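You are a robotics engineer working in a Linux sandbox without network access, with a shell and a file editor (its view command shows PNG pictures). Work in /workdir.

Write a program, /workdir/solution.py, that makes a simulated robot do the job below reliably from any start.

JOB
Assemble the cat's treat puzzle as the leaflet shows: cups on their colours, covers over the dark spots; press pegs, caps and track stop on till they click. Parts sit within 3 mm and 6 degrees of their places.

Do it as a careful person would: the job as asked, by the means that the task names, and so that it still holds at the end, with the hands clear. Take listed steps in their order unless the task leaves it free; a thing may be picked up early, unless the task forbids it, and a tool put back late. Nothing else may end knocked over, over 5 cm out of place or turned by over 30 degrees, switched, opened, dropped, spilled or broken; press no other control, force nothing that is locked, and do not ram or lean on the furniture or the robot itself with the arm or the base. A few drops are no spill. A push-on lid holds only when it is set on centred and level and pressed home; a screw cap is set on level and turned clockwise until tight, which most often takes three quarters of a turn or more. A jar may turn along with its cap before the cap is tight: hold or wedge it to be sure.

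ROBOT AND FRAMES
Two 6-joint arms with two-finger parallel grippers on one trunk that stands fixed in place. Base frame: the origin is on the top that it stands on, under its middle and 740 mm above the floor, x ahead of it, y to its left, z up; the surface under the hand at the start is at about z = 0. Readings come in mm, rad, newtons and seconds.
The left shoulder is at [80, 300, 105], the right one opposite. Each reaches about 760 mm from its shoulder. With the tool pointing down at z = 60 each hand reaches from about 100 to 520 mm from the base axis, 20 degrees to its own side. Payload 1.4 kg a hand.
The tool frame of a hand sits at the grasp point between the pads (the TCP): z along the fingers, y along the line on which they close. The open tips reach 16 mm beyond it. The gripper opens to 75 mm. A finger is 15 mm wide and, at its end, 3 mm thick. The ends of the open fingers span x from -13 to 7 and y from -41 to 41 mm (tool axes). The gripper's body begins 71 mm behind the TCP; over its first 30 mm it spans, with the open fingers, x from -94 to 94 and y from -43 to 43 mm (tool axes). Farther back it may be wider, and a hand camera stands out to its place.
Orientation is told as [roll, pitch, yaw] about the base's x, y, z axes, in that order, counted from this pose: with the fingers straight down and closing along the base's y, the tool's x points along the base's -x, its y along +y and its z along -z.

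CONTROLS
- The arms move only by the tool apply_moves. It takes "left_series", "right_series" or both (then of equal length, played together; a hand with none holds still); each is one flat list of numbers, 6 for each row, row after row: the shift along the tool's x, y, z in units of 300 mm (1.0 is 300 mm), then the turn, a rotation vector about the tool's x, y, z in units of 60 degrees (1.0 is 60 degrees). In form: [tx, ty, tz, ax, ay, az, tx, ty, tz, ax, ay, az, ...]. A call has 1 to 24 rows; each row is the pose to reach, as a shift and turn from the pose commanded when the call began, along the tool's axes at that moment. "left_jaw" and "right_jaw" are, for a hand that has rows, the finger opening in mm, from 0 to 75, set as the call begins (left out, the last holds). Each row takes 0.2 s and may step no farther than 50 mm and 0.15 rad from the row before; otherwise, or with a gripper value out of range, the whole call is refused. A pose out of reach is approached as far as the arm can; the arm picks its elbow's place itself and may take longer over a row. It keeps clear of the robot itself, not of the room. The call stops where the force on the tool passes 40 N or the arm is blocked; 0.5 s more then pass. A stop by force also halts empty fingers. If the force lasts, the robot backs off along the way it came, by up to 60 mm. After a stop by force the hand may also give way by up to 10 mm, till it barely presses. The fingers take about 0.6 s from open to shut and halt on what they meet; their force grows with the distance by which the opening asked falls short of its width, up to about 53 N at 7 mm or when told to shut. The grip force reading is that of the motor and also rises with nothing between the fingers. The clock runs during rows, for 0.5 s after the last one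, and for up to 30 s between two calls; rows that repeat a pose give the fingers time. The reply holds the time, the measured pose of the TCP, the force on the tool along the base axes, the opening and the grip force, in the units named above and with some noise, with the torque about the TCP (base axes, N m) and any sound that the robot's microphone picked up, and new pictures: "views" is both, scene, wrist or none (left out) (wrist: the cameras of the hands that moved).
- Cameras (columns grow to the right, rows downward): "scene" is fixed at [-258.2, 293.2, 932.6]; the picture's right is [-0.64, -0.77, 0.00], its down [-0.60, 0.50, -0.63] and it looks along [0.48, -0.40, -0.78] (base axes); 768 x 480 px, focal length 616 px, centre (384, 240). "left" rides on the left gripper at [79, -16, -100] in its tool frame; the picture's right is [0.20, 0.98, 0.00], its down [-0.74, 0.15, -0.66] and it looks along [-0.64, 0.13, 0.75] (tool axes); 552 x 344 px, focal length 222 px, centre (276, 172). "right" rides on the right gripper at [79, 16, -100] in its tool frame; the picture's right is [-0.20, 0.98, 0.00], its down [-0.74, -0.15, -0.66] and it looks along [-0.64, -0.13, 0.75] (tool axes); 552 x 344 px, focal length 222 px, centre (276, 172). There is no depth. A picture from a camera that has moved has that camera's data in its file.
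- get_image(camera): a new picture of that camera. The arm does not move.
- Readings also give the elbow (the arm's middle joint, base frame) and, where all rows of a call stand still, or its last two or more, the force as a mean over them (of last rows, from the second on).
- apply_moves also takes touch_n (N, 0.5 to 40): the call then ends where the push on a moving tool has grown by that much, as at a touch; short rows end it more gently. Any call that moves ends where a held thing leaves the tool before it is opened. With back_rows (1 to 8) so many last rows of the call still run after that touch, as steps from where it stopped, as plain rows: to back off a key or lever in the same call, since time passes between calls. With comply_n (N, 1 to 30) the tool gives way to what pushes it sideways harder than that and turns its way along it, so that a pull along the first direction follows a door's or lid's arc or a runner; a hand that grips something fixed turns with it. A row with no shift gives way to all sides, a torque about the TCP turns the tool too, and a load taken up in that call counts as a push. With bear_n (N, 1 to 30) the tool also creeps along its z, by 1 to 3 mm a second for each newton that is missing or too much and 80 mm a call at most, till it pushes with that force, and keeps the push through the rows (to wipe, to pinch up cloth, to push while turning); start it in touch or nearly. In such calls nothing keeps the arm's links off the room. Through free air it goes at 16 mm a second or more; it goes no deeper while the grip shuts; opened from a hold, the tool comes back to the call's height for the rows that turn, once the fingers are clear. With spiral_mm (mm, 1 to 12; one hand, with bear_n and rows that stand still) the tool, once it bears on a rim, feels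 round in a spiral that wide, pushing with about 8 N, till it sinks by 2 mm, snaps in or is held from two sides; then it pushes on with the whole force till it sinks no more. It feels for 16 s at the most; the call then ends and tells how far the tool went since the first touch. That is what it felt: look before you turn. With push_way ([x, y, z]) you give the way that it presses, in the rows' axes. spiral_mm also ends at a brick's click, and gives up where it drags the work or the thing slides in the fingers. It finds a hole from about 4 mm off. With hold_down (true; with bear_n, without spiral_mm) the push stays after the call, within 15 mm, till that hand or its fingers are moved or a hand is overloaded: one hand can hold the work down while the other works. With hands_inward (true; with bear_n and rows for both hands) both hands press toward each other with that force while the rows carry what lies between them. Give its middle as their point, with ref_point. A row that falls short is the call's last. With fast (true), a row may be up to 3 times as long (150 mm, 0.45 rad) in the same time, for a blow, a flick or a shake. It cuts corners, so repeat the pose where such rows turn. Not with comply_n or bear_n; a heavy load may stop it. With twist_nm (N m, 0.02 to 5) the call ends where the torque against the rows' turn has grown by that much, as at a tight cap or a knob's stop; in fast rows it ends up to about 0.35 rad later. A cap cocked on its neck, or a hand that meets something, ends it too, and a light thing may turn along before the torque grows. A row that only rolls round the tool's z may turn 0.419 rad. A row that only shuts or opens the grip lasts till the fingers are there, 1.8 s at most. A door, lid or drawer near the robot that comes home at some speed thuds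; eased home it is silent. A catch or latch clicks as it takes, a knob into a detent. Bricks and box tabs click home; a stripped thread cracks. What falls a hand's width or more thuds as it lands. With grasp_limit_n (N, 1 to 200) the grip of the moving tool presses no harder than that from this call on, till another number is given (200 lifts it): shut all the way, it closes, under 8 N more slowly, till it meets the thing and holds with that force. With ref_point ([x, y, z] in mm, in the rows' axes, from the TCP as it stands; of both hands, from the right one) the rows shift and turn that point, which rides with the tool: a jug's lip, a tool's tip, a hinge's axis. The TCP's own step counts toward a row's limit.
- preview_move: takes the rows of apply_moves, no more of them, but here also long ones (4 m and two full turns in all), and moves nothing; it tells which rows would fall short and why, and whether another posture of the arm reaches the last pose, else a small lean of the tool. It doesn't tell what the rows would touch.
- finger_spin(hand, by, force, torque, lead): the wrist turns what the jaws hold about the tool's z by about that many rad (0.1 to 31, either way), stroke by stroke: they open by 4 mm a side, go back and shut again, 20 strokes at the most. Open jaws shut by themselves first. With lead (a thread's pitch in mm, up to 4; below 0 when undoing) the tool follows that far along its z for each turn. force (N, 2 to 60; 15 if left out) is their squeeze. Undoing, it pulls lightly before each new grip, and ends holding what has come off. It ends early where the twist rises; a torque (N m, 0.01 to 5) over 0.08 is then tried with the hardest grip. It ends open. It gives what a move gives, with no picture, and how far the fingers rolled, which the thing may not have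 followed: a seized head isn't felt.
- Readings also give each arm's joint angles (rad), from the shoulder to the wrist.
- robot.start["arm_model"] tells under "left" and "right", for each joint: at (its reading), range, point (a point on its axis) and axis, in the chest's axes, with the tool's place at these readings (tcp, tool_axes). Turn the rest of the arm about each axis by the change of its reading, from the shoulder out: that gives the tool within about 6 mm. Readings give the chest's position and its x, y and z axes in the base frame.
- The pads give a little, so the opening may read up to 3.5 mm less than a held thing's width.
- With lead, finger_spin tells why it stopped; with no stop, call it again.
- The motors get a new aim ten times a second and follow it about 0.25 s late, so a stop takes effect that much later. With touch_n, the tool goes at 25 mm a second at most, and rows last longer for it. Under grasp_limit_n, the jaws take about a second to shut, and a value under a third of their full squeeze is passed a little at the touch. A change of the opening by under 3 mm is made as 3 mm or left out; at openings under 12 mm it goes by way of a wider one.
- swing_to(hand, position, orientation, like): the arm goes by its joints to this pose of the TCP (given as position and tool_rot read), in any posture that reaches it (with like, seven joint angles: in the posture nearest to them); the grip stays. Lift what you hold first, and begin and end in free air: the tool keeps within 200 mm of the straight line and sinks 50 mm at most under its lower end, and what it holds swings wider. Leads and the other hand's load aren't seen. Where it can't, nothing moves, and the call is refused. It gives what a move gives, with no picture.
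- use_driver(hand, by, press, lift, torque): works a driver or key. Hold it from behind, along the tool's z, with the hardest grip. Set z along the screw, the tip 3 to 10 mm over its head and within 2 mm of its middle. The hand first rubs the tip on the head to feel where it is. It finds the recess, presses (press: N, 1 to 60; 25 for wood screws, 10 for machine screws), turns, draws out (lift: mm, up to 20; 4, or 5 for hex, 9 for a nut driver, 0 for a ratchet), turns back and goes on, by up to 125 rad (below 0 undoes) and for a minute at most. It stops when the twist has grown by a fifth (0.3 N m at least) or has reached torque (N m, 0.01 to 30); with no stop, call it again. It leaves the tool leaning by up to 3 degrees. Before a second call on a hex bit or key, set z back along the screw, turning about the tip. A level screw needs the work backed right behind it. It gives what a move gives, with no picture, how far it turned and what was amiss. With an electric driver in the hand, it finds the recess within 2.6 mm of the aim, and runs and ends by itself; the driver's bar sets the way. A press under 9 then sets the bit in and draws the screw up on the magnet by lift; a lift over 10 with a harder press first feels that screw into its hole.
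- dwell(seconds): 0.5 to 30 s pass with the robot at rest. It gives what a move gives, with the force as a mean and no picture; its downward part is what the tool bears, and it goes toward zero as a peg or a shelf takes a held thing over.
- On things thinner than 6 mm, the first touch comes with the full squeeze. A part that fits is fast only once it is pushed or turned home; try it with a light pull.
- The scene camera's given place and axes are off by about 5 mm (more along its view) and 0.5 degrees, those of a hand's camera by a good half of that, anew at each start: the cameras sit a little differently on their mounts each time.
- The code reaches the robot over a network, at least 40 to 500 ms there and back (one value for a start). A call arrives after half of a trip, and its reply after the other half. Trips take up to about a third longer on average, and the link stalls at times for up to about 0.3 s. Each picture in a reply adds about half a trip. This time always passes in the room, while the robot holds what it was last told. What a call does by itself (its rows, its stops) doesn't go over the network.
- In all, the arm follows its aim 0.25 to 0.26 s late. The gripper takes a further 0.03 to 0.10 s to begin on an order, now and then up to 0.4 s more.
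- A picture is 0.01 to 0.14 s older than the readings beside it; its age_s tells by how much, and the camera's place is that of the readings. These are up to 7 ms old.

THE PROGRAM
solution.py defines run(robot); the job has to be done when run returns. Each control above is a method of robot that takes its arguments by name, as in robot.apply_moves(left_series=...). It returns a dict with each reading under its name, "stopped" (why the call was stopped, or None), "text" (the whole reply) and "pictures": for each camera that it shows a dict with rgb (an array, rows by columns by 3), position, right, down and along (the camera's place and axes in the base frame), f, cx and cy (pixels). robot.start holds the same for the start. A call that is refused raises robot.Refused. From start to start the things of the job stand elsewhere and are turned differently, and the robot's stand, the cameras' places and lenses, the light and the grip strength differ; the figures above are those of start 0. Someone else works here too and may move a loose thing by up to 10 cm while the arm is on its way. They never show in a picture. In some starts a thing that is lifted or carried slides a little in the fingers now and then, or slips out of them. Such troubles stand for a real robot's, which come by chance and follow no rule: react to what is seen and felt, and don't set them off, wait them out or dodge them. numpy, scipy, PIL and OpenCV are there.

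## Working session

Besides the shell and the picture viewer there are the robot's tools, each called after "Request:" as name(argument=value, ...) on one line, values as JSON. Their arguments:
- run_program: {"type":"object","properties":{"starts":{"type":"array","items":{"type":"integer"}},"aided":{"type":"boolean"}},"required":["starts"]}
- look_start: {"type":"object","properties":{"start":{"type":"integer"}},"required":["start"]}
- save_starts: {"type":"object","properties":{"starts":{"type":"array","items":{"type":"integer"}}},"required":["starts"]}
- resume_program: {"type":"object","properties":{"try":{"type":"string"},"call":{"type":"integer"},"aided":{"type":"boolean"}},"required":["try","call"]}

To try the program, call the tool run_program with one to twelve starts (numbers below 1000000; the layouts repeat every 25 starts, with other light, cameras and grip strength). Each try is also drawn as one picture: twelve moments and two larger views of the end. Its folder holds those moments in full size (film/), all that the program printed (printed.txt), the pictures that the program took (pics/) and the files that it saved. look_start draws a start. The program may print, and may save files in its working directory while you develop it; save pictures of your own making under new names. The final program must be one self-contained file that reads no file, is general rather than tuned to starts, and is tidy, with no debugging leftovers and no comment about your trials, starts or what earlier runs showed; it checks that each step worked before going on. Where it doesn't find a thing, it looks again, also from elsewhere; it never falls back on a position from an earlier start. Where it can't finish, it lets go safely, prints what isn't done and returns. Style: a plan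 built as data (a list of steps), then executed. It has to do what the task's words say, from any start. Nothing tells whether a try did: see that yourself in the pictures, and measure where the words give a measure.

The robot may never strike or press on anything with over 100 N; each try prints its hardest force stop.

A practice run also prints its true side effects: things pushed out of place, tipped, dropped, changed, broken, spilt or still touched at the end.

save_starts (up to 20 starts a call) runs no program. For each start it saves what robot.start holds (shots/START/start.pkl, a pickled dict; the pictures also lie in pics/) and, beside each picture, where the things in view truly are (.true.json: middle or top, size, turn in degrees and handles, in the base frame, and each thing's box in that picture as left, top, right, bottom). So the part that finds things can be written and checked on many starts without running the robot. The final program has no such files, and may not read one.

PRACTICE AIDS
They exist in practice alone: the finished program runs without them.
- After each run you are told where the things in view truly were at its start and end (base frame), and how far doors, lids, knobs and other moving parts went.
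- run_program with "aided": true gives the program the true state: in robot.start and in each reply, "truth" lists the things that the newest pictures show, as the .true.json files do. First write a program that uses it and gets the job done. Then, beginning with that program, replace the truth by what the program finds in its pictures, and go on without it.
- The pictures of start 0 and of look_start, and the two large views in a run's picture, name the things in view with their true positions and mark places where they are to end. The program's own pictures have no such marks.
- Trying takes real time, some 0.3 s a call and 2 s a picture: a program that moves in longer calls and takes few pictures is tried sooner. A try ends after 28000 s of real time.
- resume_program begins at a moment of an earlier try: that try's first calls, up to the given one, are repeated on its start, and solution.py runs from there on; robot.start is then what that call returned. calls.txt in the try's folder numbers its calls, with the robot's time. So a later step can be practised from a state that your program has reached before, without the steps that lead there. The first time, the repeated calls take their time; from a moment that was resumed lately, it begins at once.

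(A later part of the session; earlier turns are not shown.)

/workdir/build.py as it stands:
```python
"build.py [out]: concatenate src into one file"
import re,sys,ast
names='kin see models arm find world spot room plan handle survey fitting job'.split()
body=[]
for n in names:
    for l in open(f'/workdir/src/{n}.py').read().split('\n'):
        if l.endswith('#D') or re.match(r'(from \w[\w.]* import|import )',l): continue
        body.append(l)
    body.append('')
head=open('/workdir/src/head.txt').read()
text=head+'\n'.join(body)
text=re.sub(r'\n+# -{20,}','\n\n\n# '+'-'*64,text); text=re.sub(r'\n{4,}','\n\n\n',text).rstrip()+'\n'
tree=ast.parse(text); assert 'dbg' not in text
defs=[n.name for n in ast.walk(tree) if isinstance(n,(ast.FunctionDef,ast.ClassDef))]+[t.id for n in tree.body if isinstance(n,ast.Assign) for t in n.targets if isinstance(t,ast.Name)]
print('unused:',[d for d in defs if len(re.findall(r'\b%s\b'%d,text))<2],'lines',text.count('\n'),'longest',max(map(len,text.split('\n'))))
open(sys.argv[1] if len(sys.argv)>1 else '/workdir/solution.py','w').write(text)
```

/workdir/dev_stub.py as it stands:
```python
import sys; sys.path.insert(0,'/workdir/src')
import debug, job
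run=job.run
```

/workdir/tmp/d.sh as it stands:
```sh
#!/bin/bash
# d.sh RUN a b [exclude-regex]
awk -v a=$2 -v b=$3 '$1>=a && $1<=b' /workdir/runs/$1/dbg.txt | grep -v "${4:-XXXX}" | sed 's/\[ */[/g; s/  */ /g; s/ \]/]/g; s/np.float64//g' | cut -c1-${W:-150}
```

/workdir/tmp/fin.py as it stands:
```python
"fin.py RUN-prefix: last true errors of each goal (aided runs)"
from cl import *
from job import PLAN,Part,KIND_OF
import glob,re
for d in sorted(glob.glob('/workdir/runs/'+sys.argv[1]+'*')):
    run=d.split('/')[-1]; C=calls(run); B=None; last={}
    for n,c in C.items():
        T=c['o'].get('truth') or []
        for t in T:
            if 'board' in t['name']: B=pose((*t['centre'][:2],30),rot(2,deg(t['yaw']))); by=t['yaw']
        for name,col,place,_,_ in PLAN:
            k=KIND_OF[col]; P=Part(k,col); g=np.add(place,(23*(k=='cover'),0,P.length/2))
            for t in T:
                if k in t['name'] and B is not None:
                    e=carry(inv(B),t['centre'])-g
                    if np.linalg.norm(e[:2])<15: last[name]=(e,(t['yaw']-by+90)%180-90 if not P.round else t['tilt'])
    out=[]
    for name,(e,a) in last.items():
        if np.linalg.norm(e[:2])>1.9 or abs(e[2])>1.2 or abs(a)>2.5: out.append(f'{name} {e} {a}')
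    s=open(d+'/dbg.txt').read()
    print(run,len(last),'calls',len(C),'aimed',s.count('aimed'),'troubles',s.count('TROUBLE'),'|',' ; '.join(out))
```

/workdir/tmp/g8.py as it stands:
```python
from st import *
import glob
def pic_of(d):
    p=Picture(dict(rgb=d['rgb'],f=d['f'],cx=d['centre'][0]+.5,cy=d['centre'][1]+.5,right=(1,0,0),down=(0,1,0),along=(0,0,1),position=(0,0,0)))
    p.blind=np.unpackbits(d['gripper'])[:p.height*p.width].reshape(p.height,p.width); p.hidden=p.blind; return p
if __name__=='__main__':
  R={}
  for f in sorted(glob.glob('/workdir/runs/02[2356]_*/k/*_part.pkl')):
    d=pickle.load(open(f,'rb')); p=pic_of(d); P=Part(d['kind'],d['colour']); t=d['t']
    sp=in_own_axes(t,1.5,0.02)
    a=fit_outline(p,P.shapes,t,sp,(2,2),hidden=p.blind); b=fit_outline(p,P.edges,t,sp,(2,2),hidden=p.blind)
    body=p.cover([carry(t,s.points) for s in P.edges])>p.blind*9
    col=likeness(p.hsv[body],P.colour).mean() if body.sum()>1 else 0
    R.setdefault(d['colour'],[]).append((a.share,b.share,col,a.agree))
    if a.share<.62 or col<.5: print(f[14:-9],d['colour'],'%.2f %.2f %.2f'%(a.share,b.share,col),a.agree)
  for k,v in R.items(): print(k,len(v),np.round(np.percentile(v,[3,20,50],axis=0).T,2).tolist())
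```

```bash
cd /workdir; python build.py /tmp/x.py && python -c "import ast;ast.parse(open('/tmp/x.py').read())"; cp dev_stub.py solution.py; cd tmp; cat rc.py | head -40; ls ../runs | tail -8
```

```text
unused: ['run'] lines 2336 longest 173
"rc.py run:n ... : offline recognise on kept close pictures (guess as then, or from spot with S=1), then picks"
from ds import *
from g8 import pic_of
from vw import tile
from see import outline
import time
class St:
    def __init__(s,J,d): s.c=d['camera']; s.hand='left' if d['mount'][1,3]<0 else 'right'; s.g=J.world.gauge; s.q=s.g.joints(s.hand,s.c@inv(d['mount']))
    def camera(s,x=None): return s.c if x is None or x.ndim==1 else np.broadcast_to(s.c,x.shape[:-1]+(4,4))
    def joints(s,x=None): return s.q
def setup(run,n):
    f=glob.glob(f'/workdir/runs/{run}/k/{n:04d}_part.pkl')[0]; d=pickle.load(open(f,'rb'))
    J=state(run,max(k for k in (int(g[-8:-4]) for g in glob.glob(f'/workdir/runs/{run}/s/*.pkl')) if k<=n)); refresh(J)
    p=pic_of(d); p.stance=St(J,d); P=Part(d['kind'],d['colour'],d['guess']); return J,p,P,d
if __name__=='__main__':
  ims=[]
  for a in sys.argv[1:]:
    run,n=a.split(':'); run='030_start'+run if len(run)<3 else run; J,p,P,d=setup(run,int(n)); P.fallen=True; t0=time.time(); msg=''
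    try: J.recognise(P,p)
    except Trouble as e: msg=str(e)
    t1=time.time(); T=[t for t in d['truth'] if P.kind in t['name']]; t=min(T,key=lambda t:np.linalg.norm(np.array(t['centre'])-P.middle()))
    J.world.parts=[q for q in J.world.parts if q.mounted or np.linalg.norm(q.middle()-P.middle())>30]+[P]
    O=Transfer(J.world,P,goals_of(P)).picks(); o=min(O,key=lambda o:o[0]) if O else None
    print(a,msg,'err',P.middle()-t['centre'],'tilt %.0f/%d'%(np.degrees(np.arccos(P.t[2,2])),t['tilt']),'%.0fs+%.0fs'%(t1-t0,time.time()-t1),len(O),o and ('%.0f'%o[0],o[1],np.degrees(np.arcsin(o[2][2,:2])).round().tolist(),o[3:]))
    eye=inv(p.stance.camera()); px=p.project(carry(eye,P.middle())); h=60; z=2; m=int(2*h*z)
    im=cv2.warpAffine(p.rgb,np.array([[1/z,0,px[0]-h],[0,1/z,px[1]-h]]),(m,m),flags=cv2.WARP_INVERSE_MAP|cv2.INTER_CUBIC)
    for q in p.project(carry(eye@P.t,outline(p,P.edges,eye@P.t,p.blind)[0])): cv2.circle(im,tuple(np.round((q-px+h)*z).astype(int).tolist()),1,(0,1,0),-1)
    ims.append(im[::-1,::-1].copy())
  tile(ims,5)
030_start49
030_start51
031_start52
031_start53
031_start54
031_start55
031_start56
031_start57
```

Request:
run_program(starts=[57,49,108,109,110,111], aided=true)

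```text
start 57: the program ran to its end; ended at 1568 s after 617 calls; force stops 0; side effects: none; picture: runs/032_start57/film.png
truly, at the start (base frame, mm): puzzle board middle [237.0, -55.0, 23.0], turned 93.0 degrees; red treat cup middle [199.0, 471.0, 22.0], turned 47.0 degrees; yellow treat cup middle [378.0, 411.0, 22.0], turned 178.0 degrees; green treat cup middle [310.0, 257.0, 22.0], turned -122.0 degrees; blue treat cup middle [284.0, 343.0, 22.0], turned -37.0 degrees; teal slider middle [507.0, -441.0, 16.0], turned 53.0 degrees; teal slider middle [291.0, -321.0, 16.0], turned -114.0 degrees; teal slider middle [436.0, -398.0, 16.0], turned -106.0 degrees; swivel cover middle [491.0, 202.0, 13.0], turned -60.0 degrees; swivel cover middle [408.0, 317.0, 13.0], turned -93.0 degrees; track stop middle [186.0, -297.0, 10.0], turned -39.0 degrees; pivot cap middle [203.0, 332.0, 9.0], turned -16.0 degrees; pivot cap middle [204.0, 169.0, 9.0], turned -105.0 degrees; orange peg middle [494.0, -120.0, 8.0], turned -95.0 degrees; orange peg middle [362.0, -446.0, 8.0], turned 98.0 degrees; orange peg middle [359.0, -298.0, 8.0], turned 28.0 degrees
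truly, at the end (base frame, mm): puzzle board middle [237.0, -55.0, 23.0], turned 93.0 degrees; red treat cup middle [181.0, -204.0, 38.0], turned -69.0 degrees; yellow treat cup middle [178.0, -143.0, 38.0], turned 55.0 degrees; green treat cup middle [175.0, -84.0, 38.0], turned 117.0 degrees; blue treat cup middle [172.0, -23.0, 38.0], turned -125.0 degrees; teal slider middle [303.0, -91.0, 46.0], turned -87.0 degrees; teal slider middle [308.0, -180.0, 46.0], turned -87.0 degrees; teal slider middle [306.0, -135.0, 46.0], turned -87.0 degrees; swivel cover middle [243.0, -182.0, 43.0], turned 93.0 degrees; swivel cover middle [239.0, -82.0, 43.0], turned 92.0 degrees; track stop middle [301.0, -41.0, 37.0], turned 36.0 degrees; pivot cap middle [239.0, -105.0, 48.0], turned -58.0 degrees; pivot cap middle [244.0, -205.0, 48.0], turned -133.0 degrees; orange peg middle [242.0, 68.0, 49.0], turned 139.0 degrees; orange peg middle [222.0, 30.0, 49.0], turned 148.0 degrees; orange peg middle [200.0, 66.0, 49.0], turned -19.0 degrees
track stop: the board is not in sight
cap 1: the board is not in sight
the puzzle is assembled

start 49: the program ran to its end; ended at 1467 s after 621 calls; force stops 0; side effects: none; picture: runs/032_start49/film.png
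truly, at the start (base frame, mm): puzzle board middle [325.0, 0.0, 23.0], turned -90.0 degrees; red treat cup middle [475.0, 322.0, 22.0], turned 58.0 degrees; yellow treat cup middle [419.0, 454.0, 22.0], turned -95.0 degrees; green treat cup middle [217.0, 437.0, 22.0], turned 104.0 degrees; blue treat cup middle [129.0, 26.0, 22.0], turned -170.0 degrees; teal slider middle [193.0, -427.0, 16.0], turned 41.0 degrees; teal slider middle [524.0, -194.0, 16.0], turned -110.0 degrees; teal slider middle [259.0, -248.0, 16.0], turned 0.0 degrees; swivel cover middle [310.0, 408.0, 13.0], turned 124.0 degrees; swivel cover middle [230.0, 251.0, 13.0], turned 16.0 degrees; track stop middle [360.0, -313.0, 10.0], turned -100.0 degrees; pivot cap middle [398.0, 300.0, 9.0], turned 31.0 degrees; pivot cap middle [92.0, 130.0, 9.0], turned 41.0 degrees; orange peg middle [283.0, -379.0, 8.0], turned -88.0 degrees; orange peg middle [213.0, -308.0, 8.0], turned -57.0 degrees; orange peg middle [459.0, -157.0, 8.0], turned 70.0 degrees
truly, at the end (base frame, mm): puzzle board middle [325.0, 0.0, 23.0], turned -90.0 degrees; green treat cup middle [389.0, 26.0, 38.0], turned -177.0 degrees; blue treat cup middle [390.0, -33.0, 38.0], turned -47.0 degrees; teal slider middle [261.0, 38.0, 46.0], turned -90.0 degrees; teal slider middle [261.0, 127.0, 46.0], turned -90.0 degrees; teal slider middle [260.0, 84.0, 46.0], turned -91.0 degrees; swivel cover middle [325.0, 27.0, 43.0], turned -90.0 degrees; swivel cover middle [326.0, 127.0, 43.0], turned -90.0 degrees; track stop middle [261.0, -10.0, 37.0], turned -41.0 degrees; pivot cap middle [325.0, 50.0, 48.0], turned -45.0 degrees; orange peg middle [315.0, -122.0, 49.0], turned -106.0 degrees; orange peg middle [336.0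, -85.0, 49.0], turned -50.0 degrees; orange peg middle [378.0, -158.0, 49.0], turned 94.0 degrees; orange peg middle [378.0, -86.0, 49.0], turned 89.0 degrees; orange peg middle [357.0, -122.0, 49.0], turned -1.0 degrees; orange peg middle [399.0, -122.0, 49.0], turned -73.0 degrees
the puzzle is assembled

start 108: the program ran to its end; ended at 1565 s after 667 calls; force stops 0; side effects: none; picture: runs/032_start108/film.png
truly, at the start (base frame, mm): puzzle board middle [304.0, 277.0, 23.0], turned -91.0 degrees; red treat cup middle [115.0, 425.0, 22.0], turned -62.0 degrees; yellow treat cup middle [326.0, 713.0, 22.0], turned 78.0 degrees; green treat cup middle [472.0, 496.0, 22.0], turned 162.0 degrees; blue treat cup middle [631.0, 605.0, 22.0], turned 52.0 degrees; teal slider middle [285.0, -24.0, 16.0], turned 138.0 degrees; teal slider middle [86.0, 8.0, 16.0], turned 20.0 degrees; teal slider middle [532.0, -31.0, 16.0], turned 3.0 degrees; swivel cover middle [153.0, 729.0, 13.0], turned 143.0 degrees; swivel cover middle [407.0, 594.0, 13.0], turned -93.0 degrees; track stop middle [262.0, 48.0, 10.0], turned 82.0 degrees; pivot cap middle [252.0, 617.0, 9.0], turned 23.0 degrees; pivot cap middle [540.0, 516.0, 9.0], turned 63.0 degrees; orange peg middle [474.0, 178.0, 8.0], turned 178.0 degrees; orange peg middle [122.0, 145.0, 8.0], turned -8.0 degrees; orange peg middle [356.0, -113.0, 8.0], turned 35.0 degrees
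truly, at the end (base frame, mm): puzzle board middle [304.0, 277.0, 23.0], turned -91.0 degrees; red treat cup middle [370.0, 422.0, 38.0], turned -169.0 degrees; yellow treat cup middle [369.0, 363.0, 38.0], turned 60.0 degrees; green treat cup middle [368.0, 302.0, 38.0], turned 160.0 degrees; blue treat cup middle [368.0, 242.0, 38.0], turned 131.0 degrees; teal slider middle [242.0, 406.0, 46.0], turned -91.0 degrees; teal slider middle [241.0, 361.0, 46.0], turned -90.0 degrees; teal slider middle [241.0, 316.0, 46.0], turned -91.0 degrees; swivel cover middle [304.0, 304.0, 43.0], turned -91.0 degrees; swivel cover middle [305.0, 404.0, 43.0], turned -91.0 degrees; track stop middle [240.0, 267.0, 37.0], turned 102.0 degrees; pivot cap middle [305.0, 327.0, 48.0], turned -67.0 degrees; pivot cap middle [306.0, 427.0, 48.0], turned -145.0 degrees; orange peg middle [335.0, 154.0, 49.0], turned 80.0 degrees; orange peg middle [357.0, 190.0, 49.0], turned 109.0 degrees; orange peg middle [315.0, 191.0, 49.0], turned -179.0 degrees
the puzzle is assembled

start 109: the program ran to its end; ended at 1381 s after 638 calls; force stops 0; side effects: none; picture: runs/032_start109/film.png
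truly, at the start (base frame, mm): puzzle board middle [285.0, -73.0, 23.0], turned -90.0 degrees; red treat cup middle [111.0, 43.0, 22.0], turned -115.0 degrees; yellow treat cup middle [166.0, 335.0, 22.0], turned 130.0 degrees; green treat cup middle [145.0, 171.0, 22.0], turned 122.0 degrees; blue treat cup middle [420.0, 281.0, 22.0], turned 150.0 degrees; teal slider middle [430.0, -30.0, 16.0], turned -168.0 degrees; teal slider middle [492.0, -534.0, 16.0], turned -111.0 degrees; teal slider middle [330.0, -506.0, 16.0], turned 20.0 degrees; swivel cover middle [316.0, 344.0, 13.0], turned -80.0 degrees; swivel cover middle [310.0, 188.0, 13.0], turned -26.0 degrees; track stop middle [275.0, -400.0, 10.0], turned -96.0 degrees; pivot cap middle [384.0, 397.0, 9.0], turned -75.0 degrees; pivot cap middle [460.0, 202.0, 9.0], turned 52.0 degrees; orange peg middle [190.0, -467.0, 8.0], turned 167.0 degrees; orange peg middle [326.0, -332.0, 8.0], turned -12.0 degrees; orange peg middle [336.0, -639.0, 8.0], turned 123.0 degrees
truly, at the end (base frame, mm): puzzle board middle [285.0, -73.0, 23.0], turned -90.0 degrees; red treat cup middle [349.0, 73.0, 38.0], turned -165.0 degrees; yellow treat cup middle [350.0, 13.0, 38.0], turned 144.0 degrees; green treat cup middle [349.0, -48.0, 38.0], turned -175.0 degrees; blue treat cup middle [350.0, -108.0, 38.0], turned 54.0 degrees; teal slider middle [222.0, 10.0, 46.0], turned 92.0 degrees; teal slider middle [221.0, -34.0, 46.0], turned -90.0 degrees; teal slider middle [222.0, 55.0, 46.0], turned -91.0 degrees; swivel cover middle [286.0, -46.0, 43.0], turned -90.0 degrees; swivel cover middle [285.0, 54.0, 43.0], turned -91.0 degrees; track stop middle [221.0, -83.0, 37.0], turned -63.0 degrees; pivot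 cap middle [285.0, -23.0, 48.0], turned 149.0 degrees; pivot cap middle [286.0, 77.0, 48.0], turned -39.0 degrees; orange peg middle [296.0, -158.0, 49.0], turned -67.0 degrees; orange peg middle [317.0, -195.0, 49.0], turned 99.0 degrees; orange peg middle [295.0, -231.0, 49.0], turned -91.0 degrees
cap 2: the part has shifted in the fingers
cap 2: the part has shifted in the fingers
peg 3: the part slipped out
peg 3: the part has shifted in the fingers
peg 5: the part has shifted in the fingers
the puzzle is assembled

start 110: the program ran to its end; ended at 1425 s after 731 calls; force stops 0; side effects: none; picture: runs/032_start110/film.png
truly, at the start (base frame, mm): puzzle board middle [325.0, -200.0, 23.0], turned -90.0 degrees; red treat cup middle [256.0, 116.0, 22.0], turned 91.0 degrees; yellow treat cup middle [435.0, 49.0, 22.0], turned 65.0 degrees; green treat cup middle [64.0, 132.0, 22.0], turned 136.0 degrees; blue treat cup middle [168.0, -72.0, 22.0], turned 15.0 degrees; teal slider middle [144.0, -246.0, 16.0], turned -142.0 degrees; teal slider middle [469.0, -284.0, 16.0], turned -107.0 degrees; teal slider middle [110.0, -620.0, 16.0], turned -36.0 degrees; swivel cover middle [326.0, 309.0, 13.0], turned -81.0 degrees; swivel cover middle [537.0, 188.0, 13.0], turned -11.0 degrees; track stop middle [318.0, -475.0, 10.0], turned 115.0 degrees; pivot cap middle [500.0, 99.0, 9.0], turned -123.0 degrees; pivot cap middle [351.0, 127.0, 9.0], turned 163.0 degrees; orange peg middle [409.0, -486.0, 8.0], turned -52.0 degrees; orange peg middle [149.0, -517.0, 8.0], turned -134.0 degrees; orange peg middle [203.0, -422.0, 8.0], turned -120.0 degrees
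truly, at the end (base frame, mm): puzzle board middle [325.0, -200.0, 23.0], turned -90.0 degrees; red treat cup middle [389.0, -53.0, 38.0], turned 59.0 degrees; yellow treat cup middle [389.0, -113.0, 38.0], turned 64.0 degrees; green treat cup middle [388.0, -173.0, 38.0], turned 66.0 degrees; blue treat cup middle [390.0, -233.0, 38.0], turned -77.0 degrees; teal slider middle [261.0, -118.0, 46.0], turned -90.0 degrees; teal slider middle [261.0, -72.0, 46.0], turned -90.0 degrees; teal slider middle [261.0, -163.0, 46.0], turned -90.0 degrees; swivel cover middle [325.0, -173.0, 43.0], turned -90.0 degrees; swivel cover middle [325.0, -73.0, 43.0], turned -90.0 degrees; track stop middle [261.0, -210.0, 37.0], turned -66.0 degrees; pivot cap middle [325.0, -150.0, 48.0], turned -123.0 degrees; pivot cap middle [325.0, -50.0, 48.0], turned -3.0 degrees; orange peg middle [378.0, -358.0, 49.0], turned 96.0 degrees; orange peg middle [336.0, -358.0, 49.0], turned 60.0 degrees; orange peg middle [315.0, -322.0, 49.0], turned 62.0 degrees
the puzzle is assembled

start 111: the program ran to its end; ended at 1522 s after 629 calls; force stops 1, the hardest at 40 N; side effects: none; picture: runs/032_start111/film.png
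truly, at the start (base frame, mm): puzzle board middle [325.0, 200.0, 23.0], turned -90.0 degrees; red treat cup middle [231.0, 720.0, 22.0], turned 20.0 degrees; yellow treat cup middle [449.0, 454.0, 22.0], turned 130.0 degrees; green treat cup middle [143.0, 187.0, 22.0], turned 111.0 degrees; blue treat cup middle [343.0, 512.0, 22.0], turned 75.0 degrees; teal slider middle [517.0, -26.0, 16.0], turned -20.0 degrees; teal slider middle [270.0, -264.0, 16.0], turned -76.0 degrees; teal slider middle [131.0, -109.0, 16.0], turned -8.0 degrees; swivel cover middle [101.0, 580.0, 13.0], turned 76.0 degrees; swivel cover middle [180.0, 424.0, 13.0], turned -17.0 degrees; track stop middle [354.0, -60.0, 10.0], turned 115.0 degrees; pivot cap middle [378.0, 579.0, 9.0], turned -136.0 degrees; orange peg middle [111.0, 39.0, 8.0], turned 87.0 degrees; orange peg middle [136.0, 122.0, 8.0], turned 90.0 degrees; orange peg middle [228.0, -26.0, 8.0], turned -119.0 degrees; orange peg middle [168.0, -176.0, 8.0], turned 137.0 degrees
truly, at the end (base frame, mm): puzzle board middle [325.0, 200.0, 23.0], turned -90.0 degrees; red treat cup middle [390.0, 347.0, 38.0], turned 107.0 degrees; yellow treat cup middle [390.0, 286.0, 38.0], turned -58.0 degrees; green treat cup middle [389.0, 226.0, 38.0], turned 19.0 degrees; blue treat cup middle [389.0, 167.0, 38.0], turned -15.0 degrees; teal slider middle [261.0, 328.0, 46.0], turned 91.0 degrees; teal slider middle [261.0, 239.0, 46.0], turned 90.0 degrees; teal slider middle [261.0, 283.0, 46.0], turned -90.0 degrees; swivel cover middle [324.0, 227.0, 43.0], turned -91.0 degrees; swivel cover middle [325.0, 328.0, 43.0], turned -90.0 degrees; track stop middle [261.0, 190.0, 37.0], turned 80.0 degrees; pivot cap middle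 [325.0, 350.0, 48.0], turned 92.0 degrees; pivot cap middle [325.0, 250.0, 48.0], turned 59.0 degrees; orange peg middle [315.0, 78.0, 49.0], turned 37.0 degrees; orange peg middle [336.0, 114.0, 49.0], turned 166.0 degrees; orange peg middle [378.0, 42.0, 49.0], turned 39.0 degrees
the puzzle is assembled
```

```bash
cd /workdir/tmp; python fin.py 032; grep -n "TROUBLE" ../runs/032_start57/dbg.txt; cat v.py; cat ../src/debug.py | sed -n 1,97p
```

```text
032_start108 18 calls 667 aimed 18 troubles 0 | peg 6 [ 7.2  1.3 53.5] 0
032_start109 16 calls 638 aimed 23 troubles 5 | 
032_start110 16 calls 731 aimed 26 troubles 0 | 
032_start111 15 calls 629 aimed 18 troubles 0 | 
032_start49 15 calls 621 aimed 20 troubles 0 | 
032_start57 16 calls 617 aimed 17 troubles 2 | 
164:149 TROUBLE the board is not in sight
235:220 TROUBLE the board is not in sight
"v.py RUN cols halfsize zoom n1 n2 ... : raw crops round the part (k/*.pkl); prefix o = overlay"
import sys,glob,pickle; sys.path.insert(0,'/workdir/src')
from vw import *
def kept(run,n):
    f=sorted(glob.glob(f'/workdir/runs/{run}/k/{int(n):04d}_*'))[0]; return f,pickle.load(open(f,'rb'))
def centre(d):
    p=Part(d['kind'],d['colour']); t=d.get('t',d['guess'] if 'doubt' in d else inv(d['camera'])@d['guess']); c=carry(t,p.points.mean(0)); return c[:2]/c[2]*d['f']+d['centre']
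if __name__=='__main__':
    run,cols,h,z=sys.argv[1],int(sys.argv[2]),int(sys.argv[3]),float(sys.argv[4]); ims=[]; gam=float(os.environ.get('G',1))
    for a in sys.argv[5:]:
        if '_' in a: run=a; continue
        f,d=kept(run,a.lstrip('o')); px=centre(d); im=d['rgb']; s=1
        if a[0]=='o': im=cv2.imread(f.replace('/k/','/o/').replace('.pkl','.jpg'))[::-1,::-1,::-1]; s=2
        M=np.array([[s/z,0,(px[0]-h)*s],[0,s/z,(px[1]-h)*s]]); n=int(2*h*z)
        im=(cv2.warpAffine(im.copy(),M,(n,n),flags=cv2.WARP_INVERSE_MAP|cv2.INTER_CUBIC)[::-1,::-1]/255.).astype(np.float32)**gam; im=im.copy()
        cv2.putText(im,run[-2:]+' '+f.split('/')[-1][:-4],(2,12),0,.4,(1,1,0)); ims.append(im)
    tile(ims,cols)
"""development only"""
import sys,time,pickle,os,numpy as np
np.set_printoptions(precision=1,suppress=True,linewidth=200)
class _S: robot=None; f=None; n=0; only=None; pics=True
def dbg(*a):
    if _S.robot is None: return
    if _S.f is None: _S.f=open('dbg.txt','w',buffering=1)
    print('%d'%_S.robot.n,*[round(float(x),1) if isinstance(x,(float,np.floating)) else x for x in a],file=_S.f)
class _Log:
    def __init__(s,r): s._r=r; s.start=r.start; s.Refused=r.Refused; s.n=0; s.truth=r.start.get('truth'); s.out=open('calls.pkl','wb'); s.clock=0
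    def __getattr__(s,name):
        f=getattr(s._r,name)
        def g(**k):
            try: o=f(**k)
            except s.Refused as e: dbg('REFUSED',name,e); raise
            s.n+=1; s.clock=o.get('clock',s.clock)
            s.truth=o.get('truth') or s.truth
            pickle.dump(dict(n=s.n,name=name,args=k,o={a:b for a,b in o.items() if a not in('pictures',)}),s.out); s.out.flush()
            extra=' / '.join(l for l in o.get('text','').split('\n') if not l.startswith(('clock','left_','right_','chest','picture','left:','right:','scene:')) and l.strip())
            if o.get('stopped') or 'heard' in extra or 'out of reach' in extra: dbg('   !!',o.get('stopped') or '',extra[:200])
            return o
        return g
def dbg_wrap(r):
    _S.robot=_Log(r)
    if getattr(_S,'resume',None): _S.robot.start=pickle.load(open('/workdir/shots/0/start.pkl','rb'))
    return _S.robot
def dbg_plan(P): return [s for k,s in enumerate(P) if _S.only is None or k in _S.only]
def _shot(pic,items,tag):
    if not _S.pics or _S.robot is None: return
    import cv2; from see import outline,carry
    im=cv2.resize((pic.rgb*255).astype(np.uint8),None,fx=2,fy=2,interpolation=cv2.INTER_CUBIC)
    for S,t,hid in items:
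        pts,n,o=outline(pic,S,t,hid)
        for p in pic.project(carry(t,pts)): cv2.circle(im,tuple(np.round((p+.5)*2-.5).astype(int).tolist()),0,(255,0,255),-1)
    os.makedirs('o',exist_ok=True); cv2.imwrite('o/%04d_%s.jpg'%(_S.robot.n,tag),im[::-1,::-1,::-1],[cv2.IMWRITE_JPEG_QUALITY,92])
def _keep(pic,tag,**k):
    if not _S.pics or _S.robot is None: return
    os.makedirs('k',exist_ok=True); st=pic.stance
    pickle.dump(dict(rgb=(pic.rgb*255).round().astype(np.uint8),f=pic.f,centre=pic.centre,gripper=np.packbits(pic.blind>0),camera=st.camera(),mount=st.gauge.mount(st.hand),board=st.gauge.board(),truth=_S.robot.truth,**k),open('k/%04d_%s.pkl'%(_S.robot.n,tag),'wb'))
def _near(kind,c):
    T=[t for t in _S.robot.truth or [] if kind in t['name']]
    return min(T,key=lambda t:np.linalg.norm(np.array(t['centre'])-c)) if T else None
def _centre(part,t):
    from kin import carry
    return carry(t,(23*(part.kind=='cover'),0,part.length/2))
def _board():
    from kin import pose,rot
    b=_near('board',0); _S.B=pose((*b['centre'][:2],30),rot(2,np.radians(b['yaw']))) if b else getattr(_S,'B',None); return _S.B
def _true(part,c,goal):
    from kin import carry,inv
    t=_near(part.kind,c); B=_board()
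    return 'true %s t%s'%(carry(inv(B),t['centre'])-_centre(part,goal),t['tilt'])+(' y%.0f'%((t['yaw']-np.degrees(np.arctan2(B[1,0],B[0,0]))+90)%180-90) if not part.round else '') if t and B is not None else ''
def dbg_true(F):
    H=F.hands
    return _true(H.part,_centre(H.part,H.arm.tool@H.held),H.part.goal) if H.part and _S.robot.truth else ''
def dbg_held(H,pic,shapes,near,fit):
    from see import untwist,inv,carry
    from plan import PAD
    eye=inv(H.gauge.mount(H.arm.hand)); g=eye@H.sits; m=inv(eye)@fit.t@inv(H.sits)
    dbg('held %d/%d'%(near.agree,near.seen),carry(m,PAD)-PAD,np.degrees(untwist(m)[3:]),'SLID %d/%d'%(fit.agree,fit.seen) if fit is not near else '')
    _S.item=(shapes,fit.t,pic.blind); _shot(pic,[_S.item],'held'); _keep(pic,'held',kind=H.part.kind,colour=H.part.colour,guess=g,doubt=0)
def dbg_step(J,name):
    dbg('=====',name,'clock %.0f cpu %.0f'%(_S.robot.clock,time.process_time()))
    os.makedirs('s',exist_ok=True)
    class P(pickle.Pickler):
        def persistent_id(s,o): return 'robot' if o is _S.robot else 'start' if o is _S.robot.start else None
    f='s/%04d.pkl'%_S.robot.n
    if not os.path.exists(f):
        J.survey.__dict__.pop('take_stock',None)
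        with open(f,'wb') as o: P(o).dump((J,name,{k:v for k,v in _S.robot.start.items()}))
def dbg_resume(J,P):
    if _S.only is not None: P[:]=[s for k,s in enumerate(P) if k in _S.only]+[]
    left=list(P)
    if not getattr(_S,'resume',None): return J,left
    class U(pickle.Unpickler):
        def persistent_load(s,k): return _S.robot if k=='robot' else _S.robot.start
    J,name,start=U(open(_S.resume,'rb')).load(); _S.robot.start=start; _S.robot.n=int(_S.resume[-8:-4]); J.survey.take_stock=lambda c:None
    return J,left[[s[0] for s in left].index(name):]
def dbg_end(J): dbg('END clock %.0f cpu %.0f'%(_S.robot.clock,time.process_time()))
def dbg_board(F,pic,fit,reach):
    from find import BOARD
    dbg('board %d/%d'%(fit.agree,fit.seen),reach or '',F.gauge.x[-3:]*(1,1,57.3))
    if F.hands.part or not fit.trusted: _shot(pic,[(BOARD,fit.t,pic.hidden)]+[_S.item]*bool(F.hands.part),'held')
def dbg_part(J,pic,part,fits,f):
    c=_centre(part,f.pose); t=_near(part.kind,c) if _S.robot else None
    dbg('part',['%d/%d'%(f.agree,f.seen) for f in fits],(f.pose-part.t)[:3,3],'axis %.0f'%np.degrees(np.arctan2(*f.pose[1::-1,2 if abs(f.pose[2,2])<.7 else 0])),('true',c-t['centre'],t['yaw'],t['tilt']) if t else '')
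    _shot(pic,[(part.shapes,f.t,pic.blind)],'part'); _keep(pic,'part',kind=part.kind,colour=part.colour,guess=part.t,t=f.t)
def dbg_done(J,pic,part,fit,edges,col):
    from see import inv,carry; from find import BOARD
    B=J.world.gauge.board()
    dbg('DONE %d/%d c%.2f'%(fit.agree,fit.seen,col),carry(inv(B)@fit.pose,part.grip)-carry(part.goal,part.grip),_true(part,_centre(part,B@part.t),part.goal) if _S.robot.truth else '')
    _shot(pic,[(edges,fit.t,pic.blind),(BOARD,inv(pic.stance.camera())@B,pic.hidden)],'done'); _keep(pic,'done',kind=part.kind,colour=part.colour,guess=B@part.t)
def dbg_stock(S):
    dbg('stock',' '.join('%s(%.0f,%.0f)%.1f'%(p.colour[:3],*p.middle()[:2],p.worth) for p in S.world.parts),len(S.views),'views clock %.0f cpu %.0f'%(_S.robot.clock,time.process_time()))
def dbg_trace(e):
    import traceback
    if isinstance(e,ValueError): dbg(''.join(traceback.format_exception(e)[-4:]))
```

```bash
cd /workdir/tmp; W=140 ./d.sh 032_start57 135 165; echo; W=140 ./d.sh 032_start57 210 232; ls ../runs/032_start57/o | awk -F_ '$1>=144 && $1<=152 || ($1>=216 && $1<=223)'
```

```text
135 grasp [0.9 0.4 -0.3] opening 19.4 23.5
136 held 19/20 [-0.7 -0. -0.5] [-0. -0. -0.] 
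137 held 20/20 [0. -0. -0.] [-0. -0. -0.] 
139 down at -0.2
141 take right cost 0.8 lean 0 roll 0 open 34 [480.1 -374.3 21.] 0
143 part ['45/48', '45/48'] [0.3 -0. -0.] axis 102 ('true', array([-1.6, -1.3, -0.]), 123.0, 0)
143 end 42 ratio 1.03
146 grasp [0.7 1.5 0.3] opening 19.1 52.0
147 held 32/32 [0.1 -0.1 -0.1] [0.1 0. 0.] 
149 held 17/17 [0. -0. -0.] [0. 0. 0.] 
149 board 264/624 [237.3 -54. 92.4]
149 board 266/625 20 [237.3 -54. 92.4]
149 board 265/623 inf [237.3 -54. 92.4]
149 TROUBLE the board is not in sight
152 board again ((242.0), (-58.0), (1.665142076509374))
153 held 32/32 [-0. -0.1 -0.1] [0. 0. 0.] 
155 down at -0.6
157 take right cost 0.8 lean 0 roll 0 open 34 [320.7 -374.2 21.] 0
158 part ['46/48', '46/48', '46/48'] [-0.5 -0.1 0.] axis -62 ('true', array([-0.8, -0.4, 0.]), -178.0, 0)
158 end 42 ratio 0.97
161 grasp [0.5 -0.5 -0.3] opening 19.4 52.4
162 held 30/31 [0.1 -0.1 -0.1] [0.1 0. 0.] 
163 held 15/17 [-0. -0. -0.] [-0. -0. -0.] 
163 board 439/597 [237.3 -53.7 92.6]
164 held 11/11 [-0. 0. -0.] [-0. -0. -0.] 
164 board 394/602 [237.7 -53.7 92.6]
165 aimed [-0.2 -0.2] [0.1 -1.2 18.2] tilt 0.2 bias [0. 0. 0.]

213 part ['51/54', '51/54'] [-0.2 -0. 0.] axis 1 ('true', array([0.7, 1.8, 0.]), -105.0, 0)
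215 table at -1.2
218 grasp [1.1 -0.3 -0.6] opening 20.9 52.4
219 held 21/22 [-0. -0. -0.1] [0. 0. 0.] 
220 held 22/22 [-0. -0. -0.] [0. 0. 0.] 
220 board 146/459 [236.8 -54. 92.6]
220 board 151/453 20 [236.8 -54. 92.6]
220 board 59/596 inf [236.8 -54. 92.6]
220 TROUBLE the board is not in sight
223 board again ((242.0), (-58.0), (1.6686918342277883))
224 held 22/22 [0. -0. 0.] [0. 0. 0.] 
226 down at -0.2
228 take right cost 0.3 lean 0 roll 0 open 36 [318.6 -373.5 8.9] 0
229 part ['47/51', '47/51', '47/51'] [-0.6 0. 0.] axis -61 ('true', array([-1. , -1.5, 0.]), 119.0, 0)
231 table at -0.2
0147_held.jpg
0149_held.jpg
0219_held.jpg
0220_held.jpg
```

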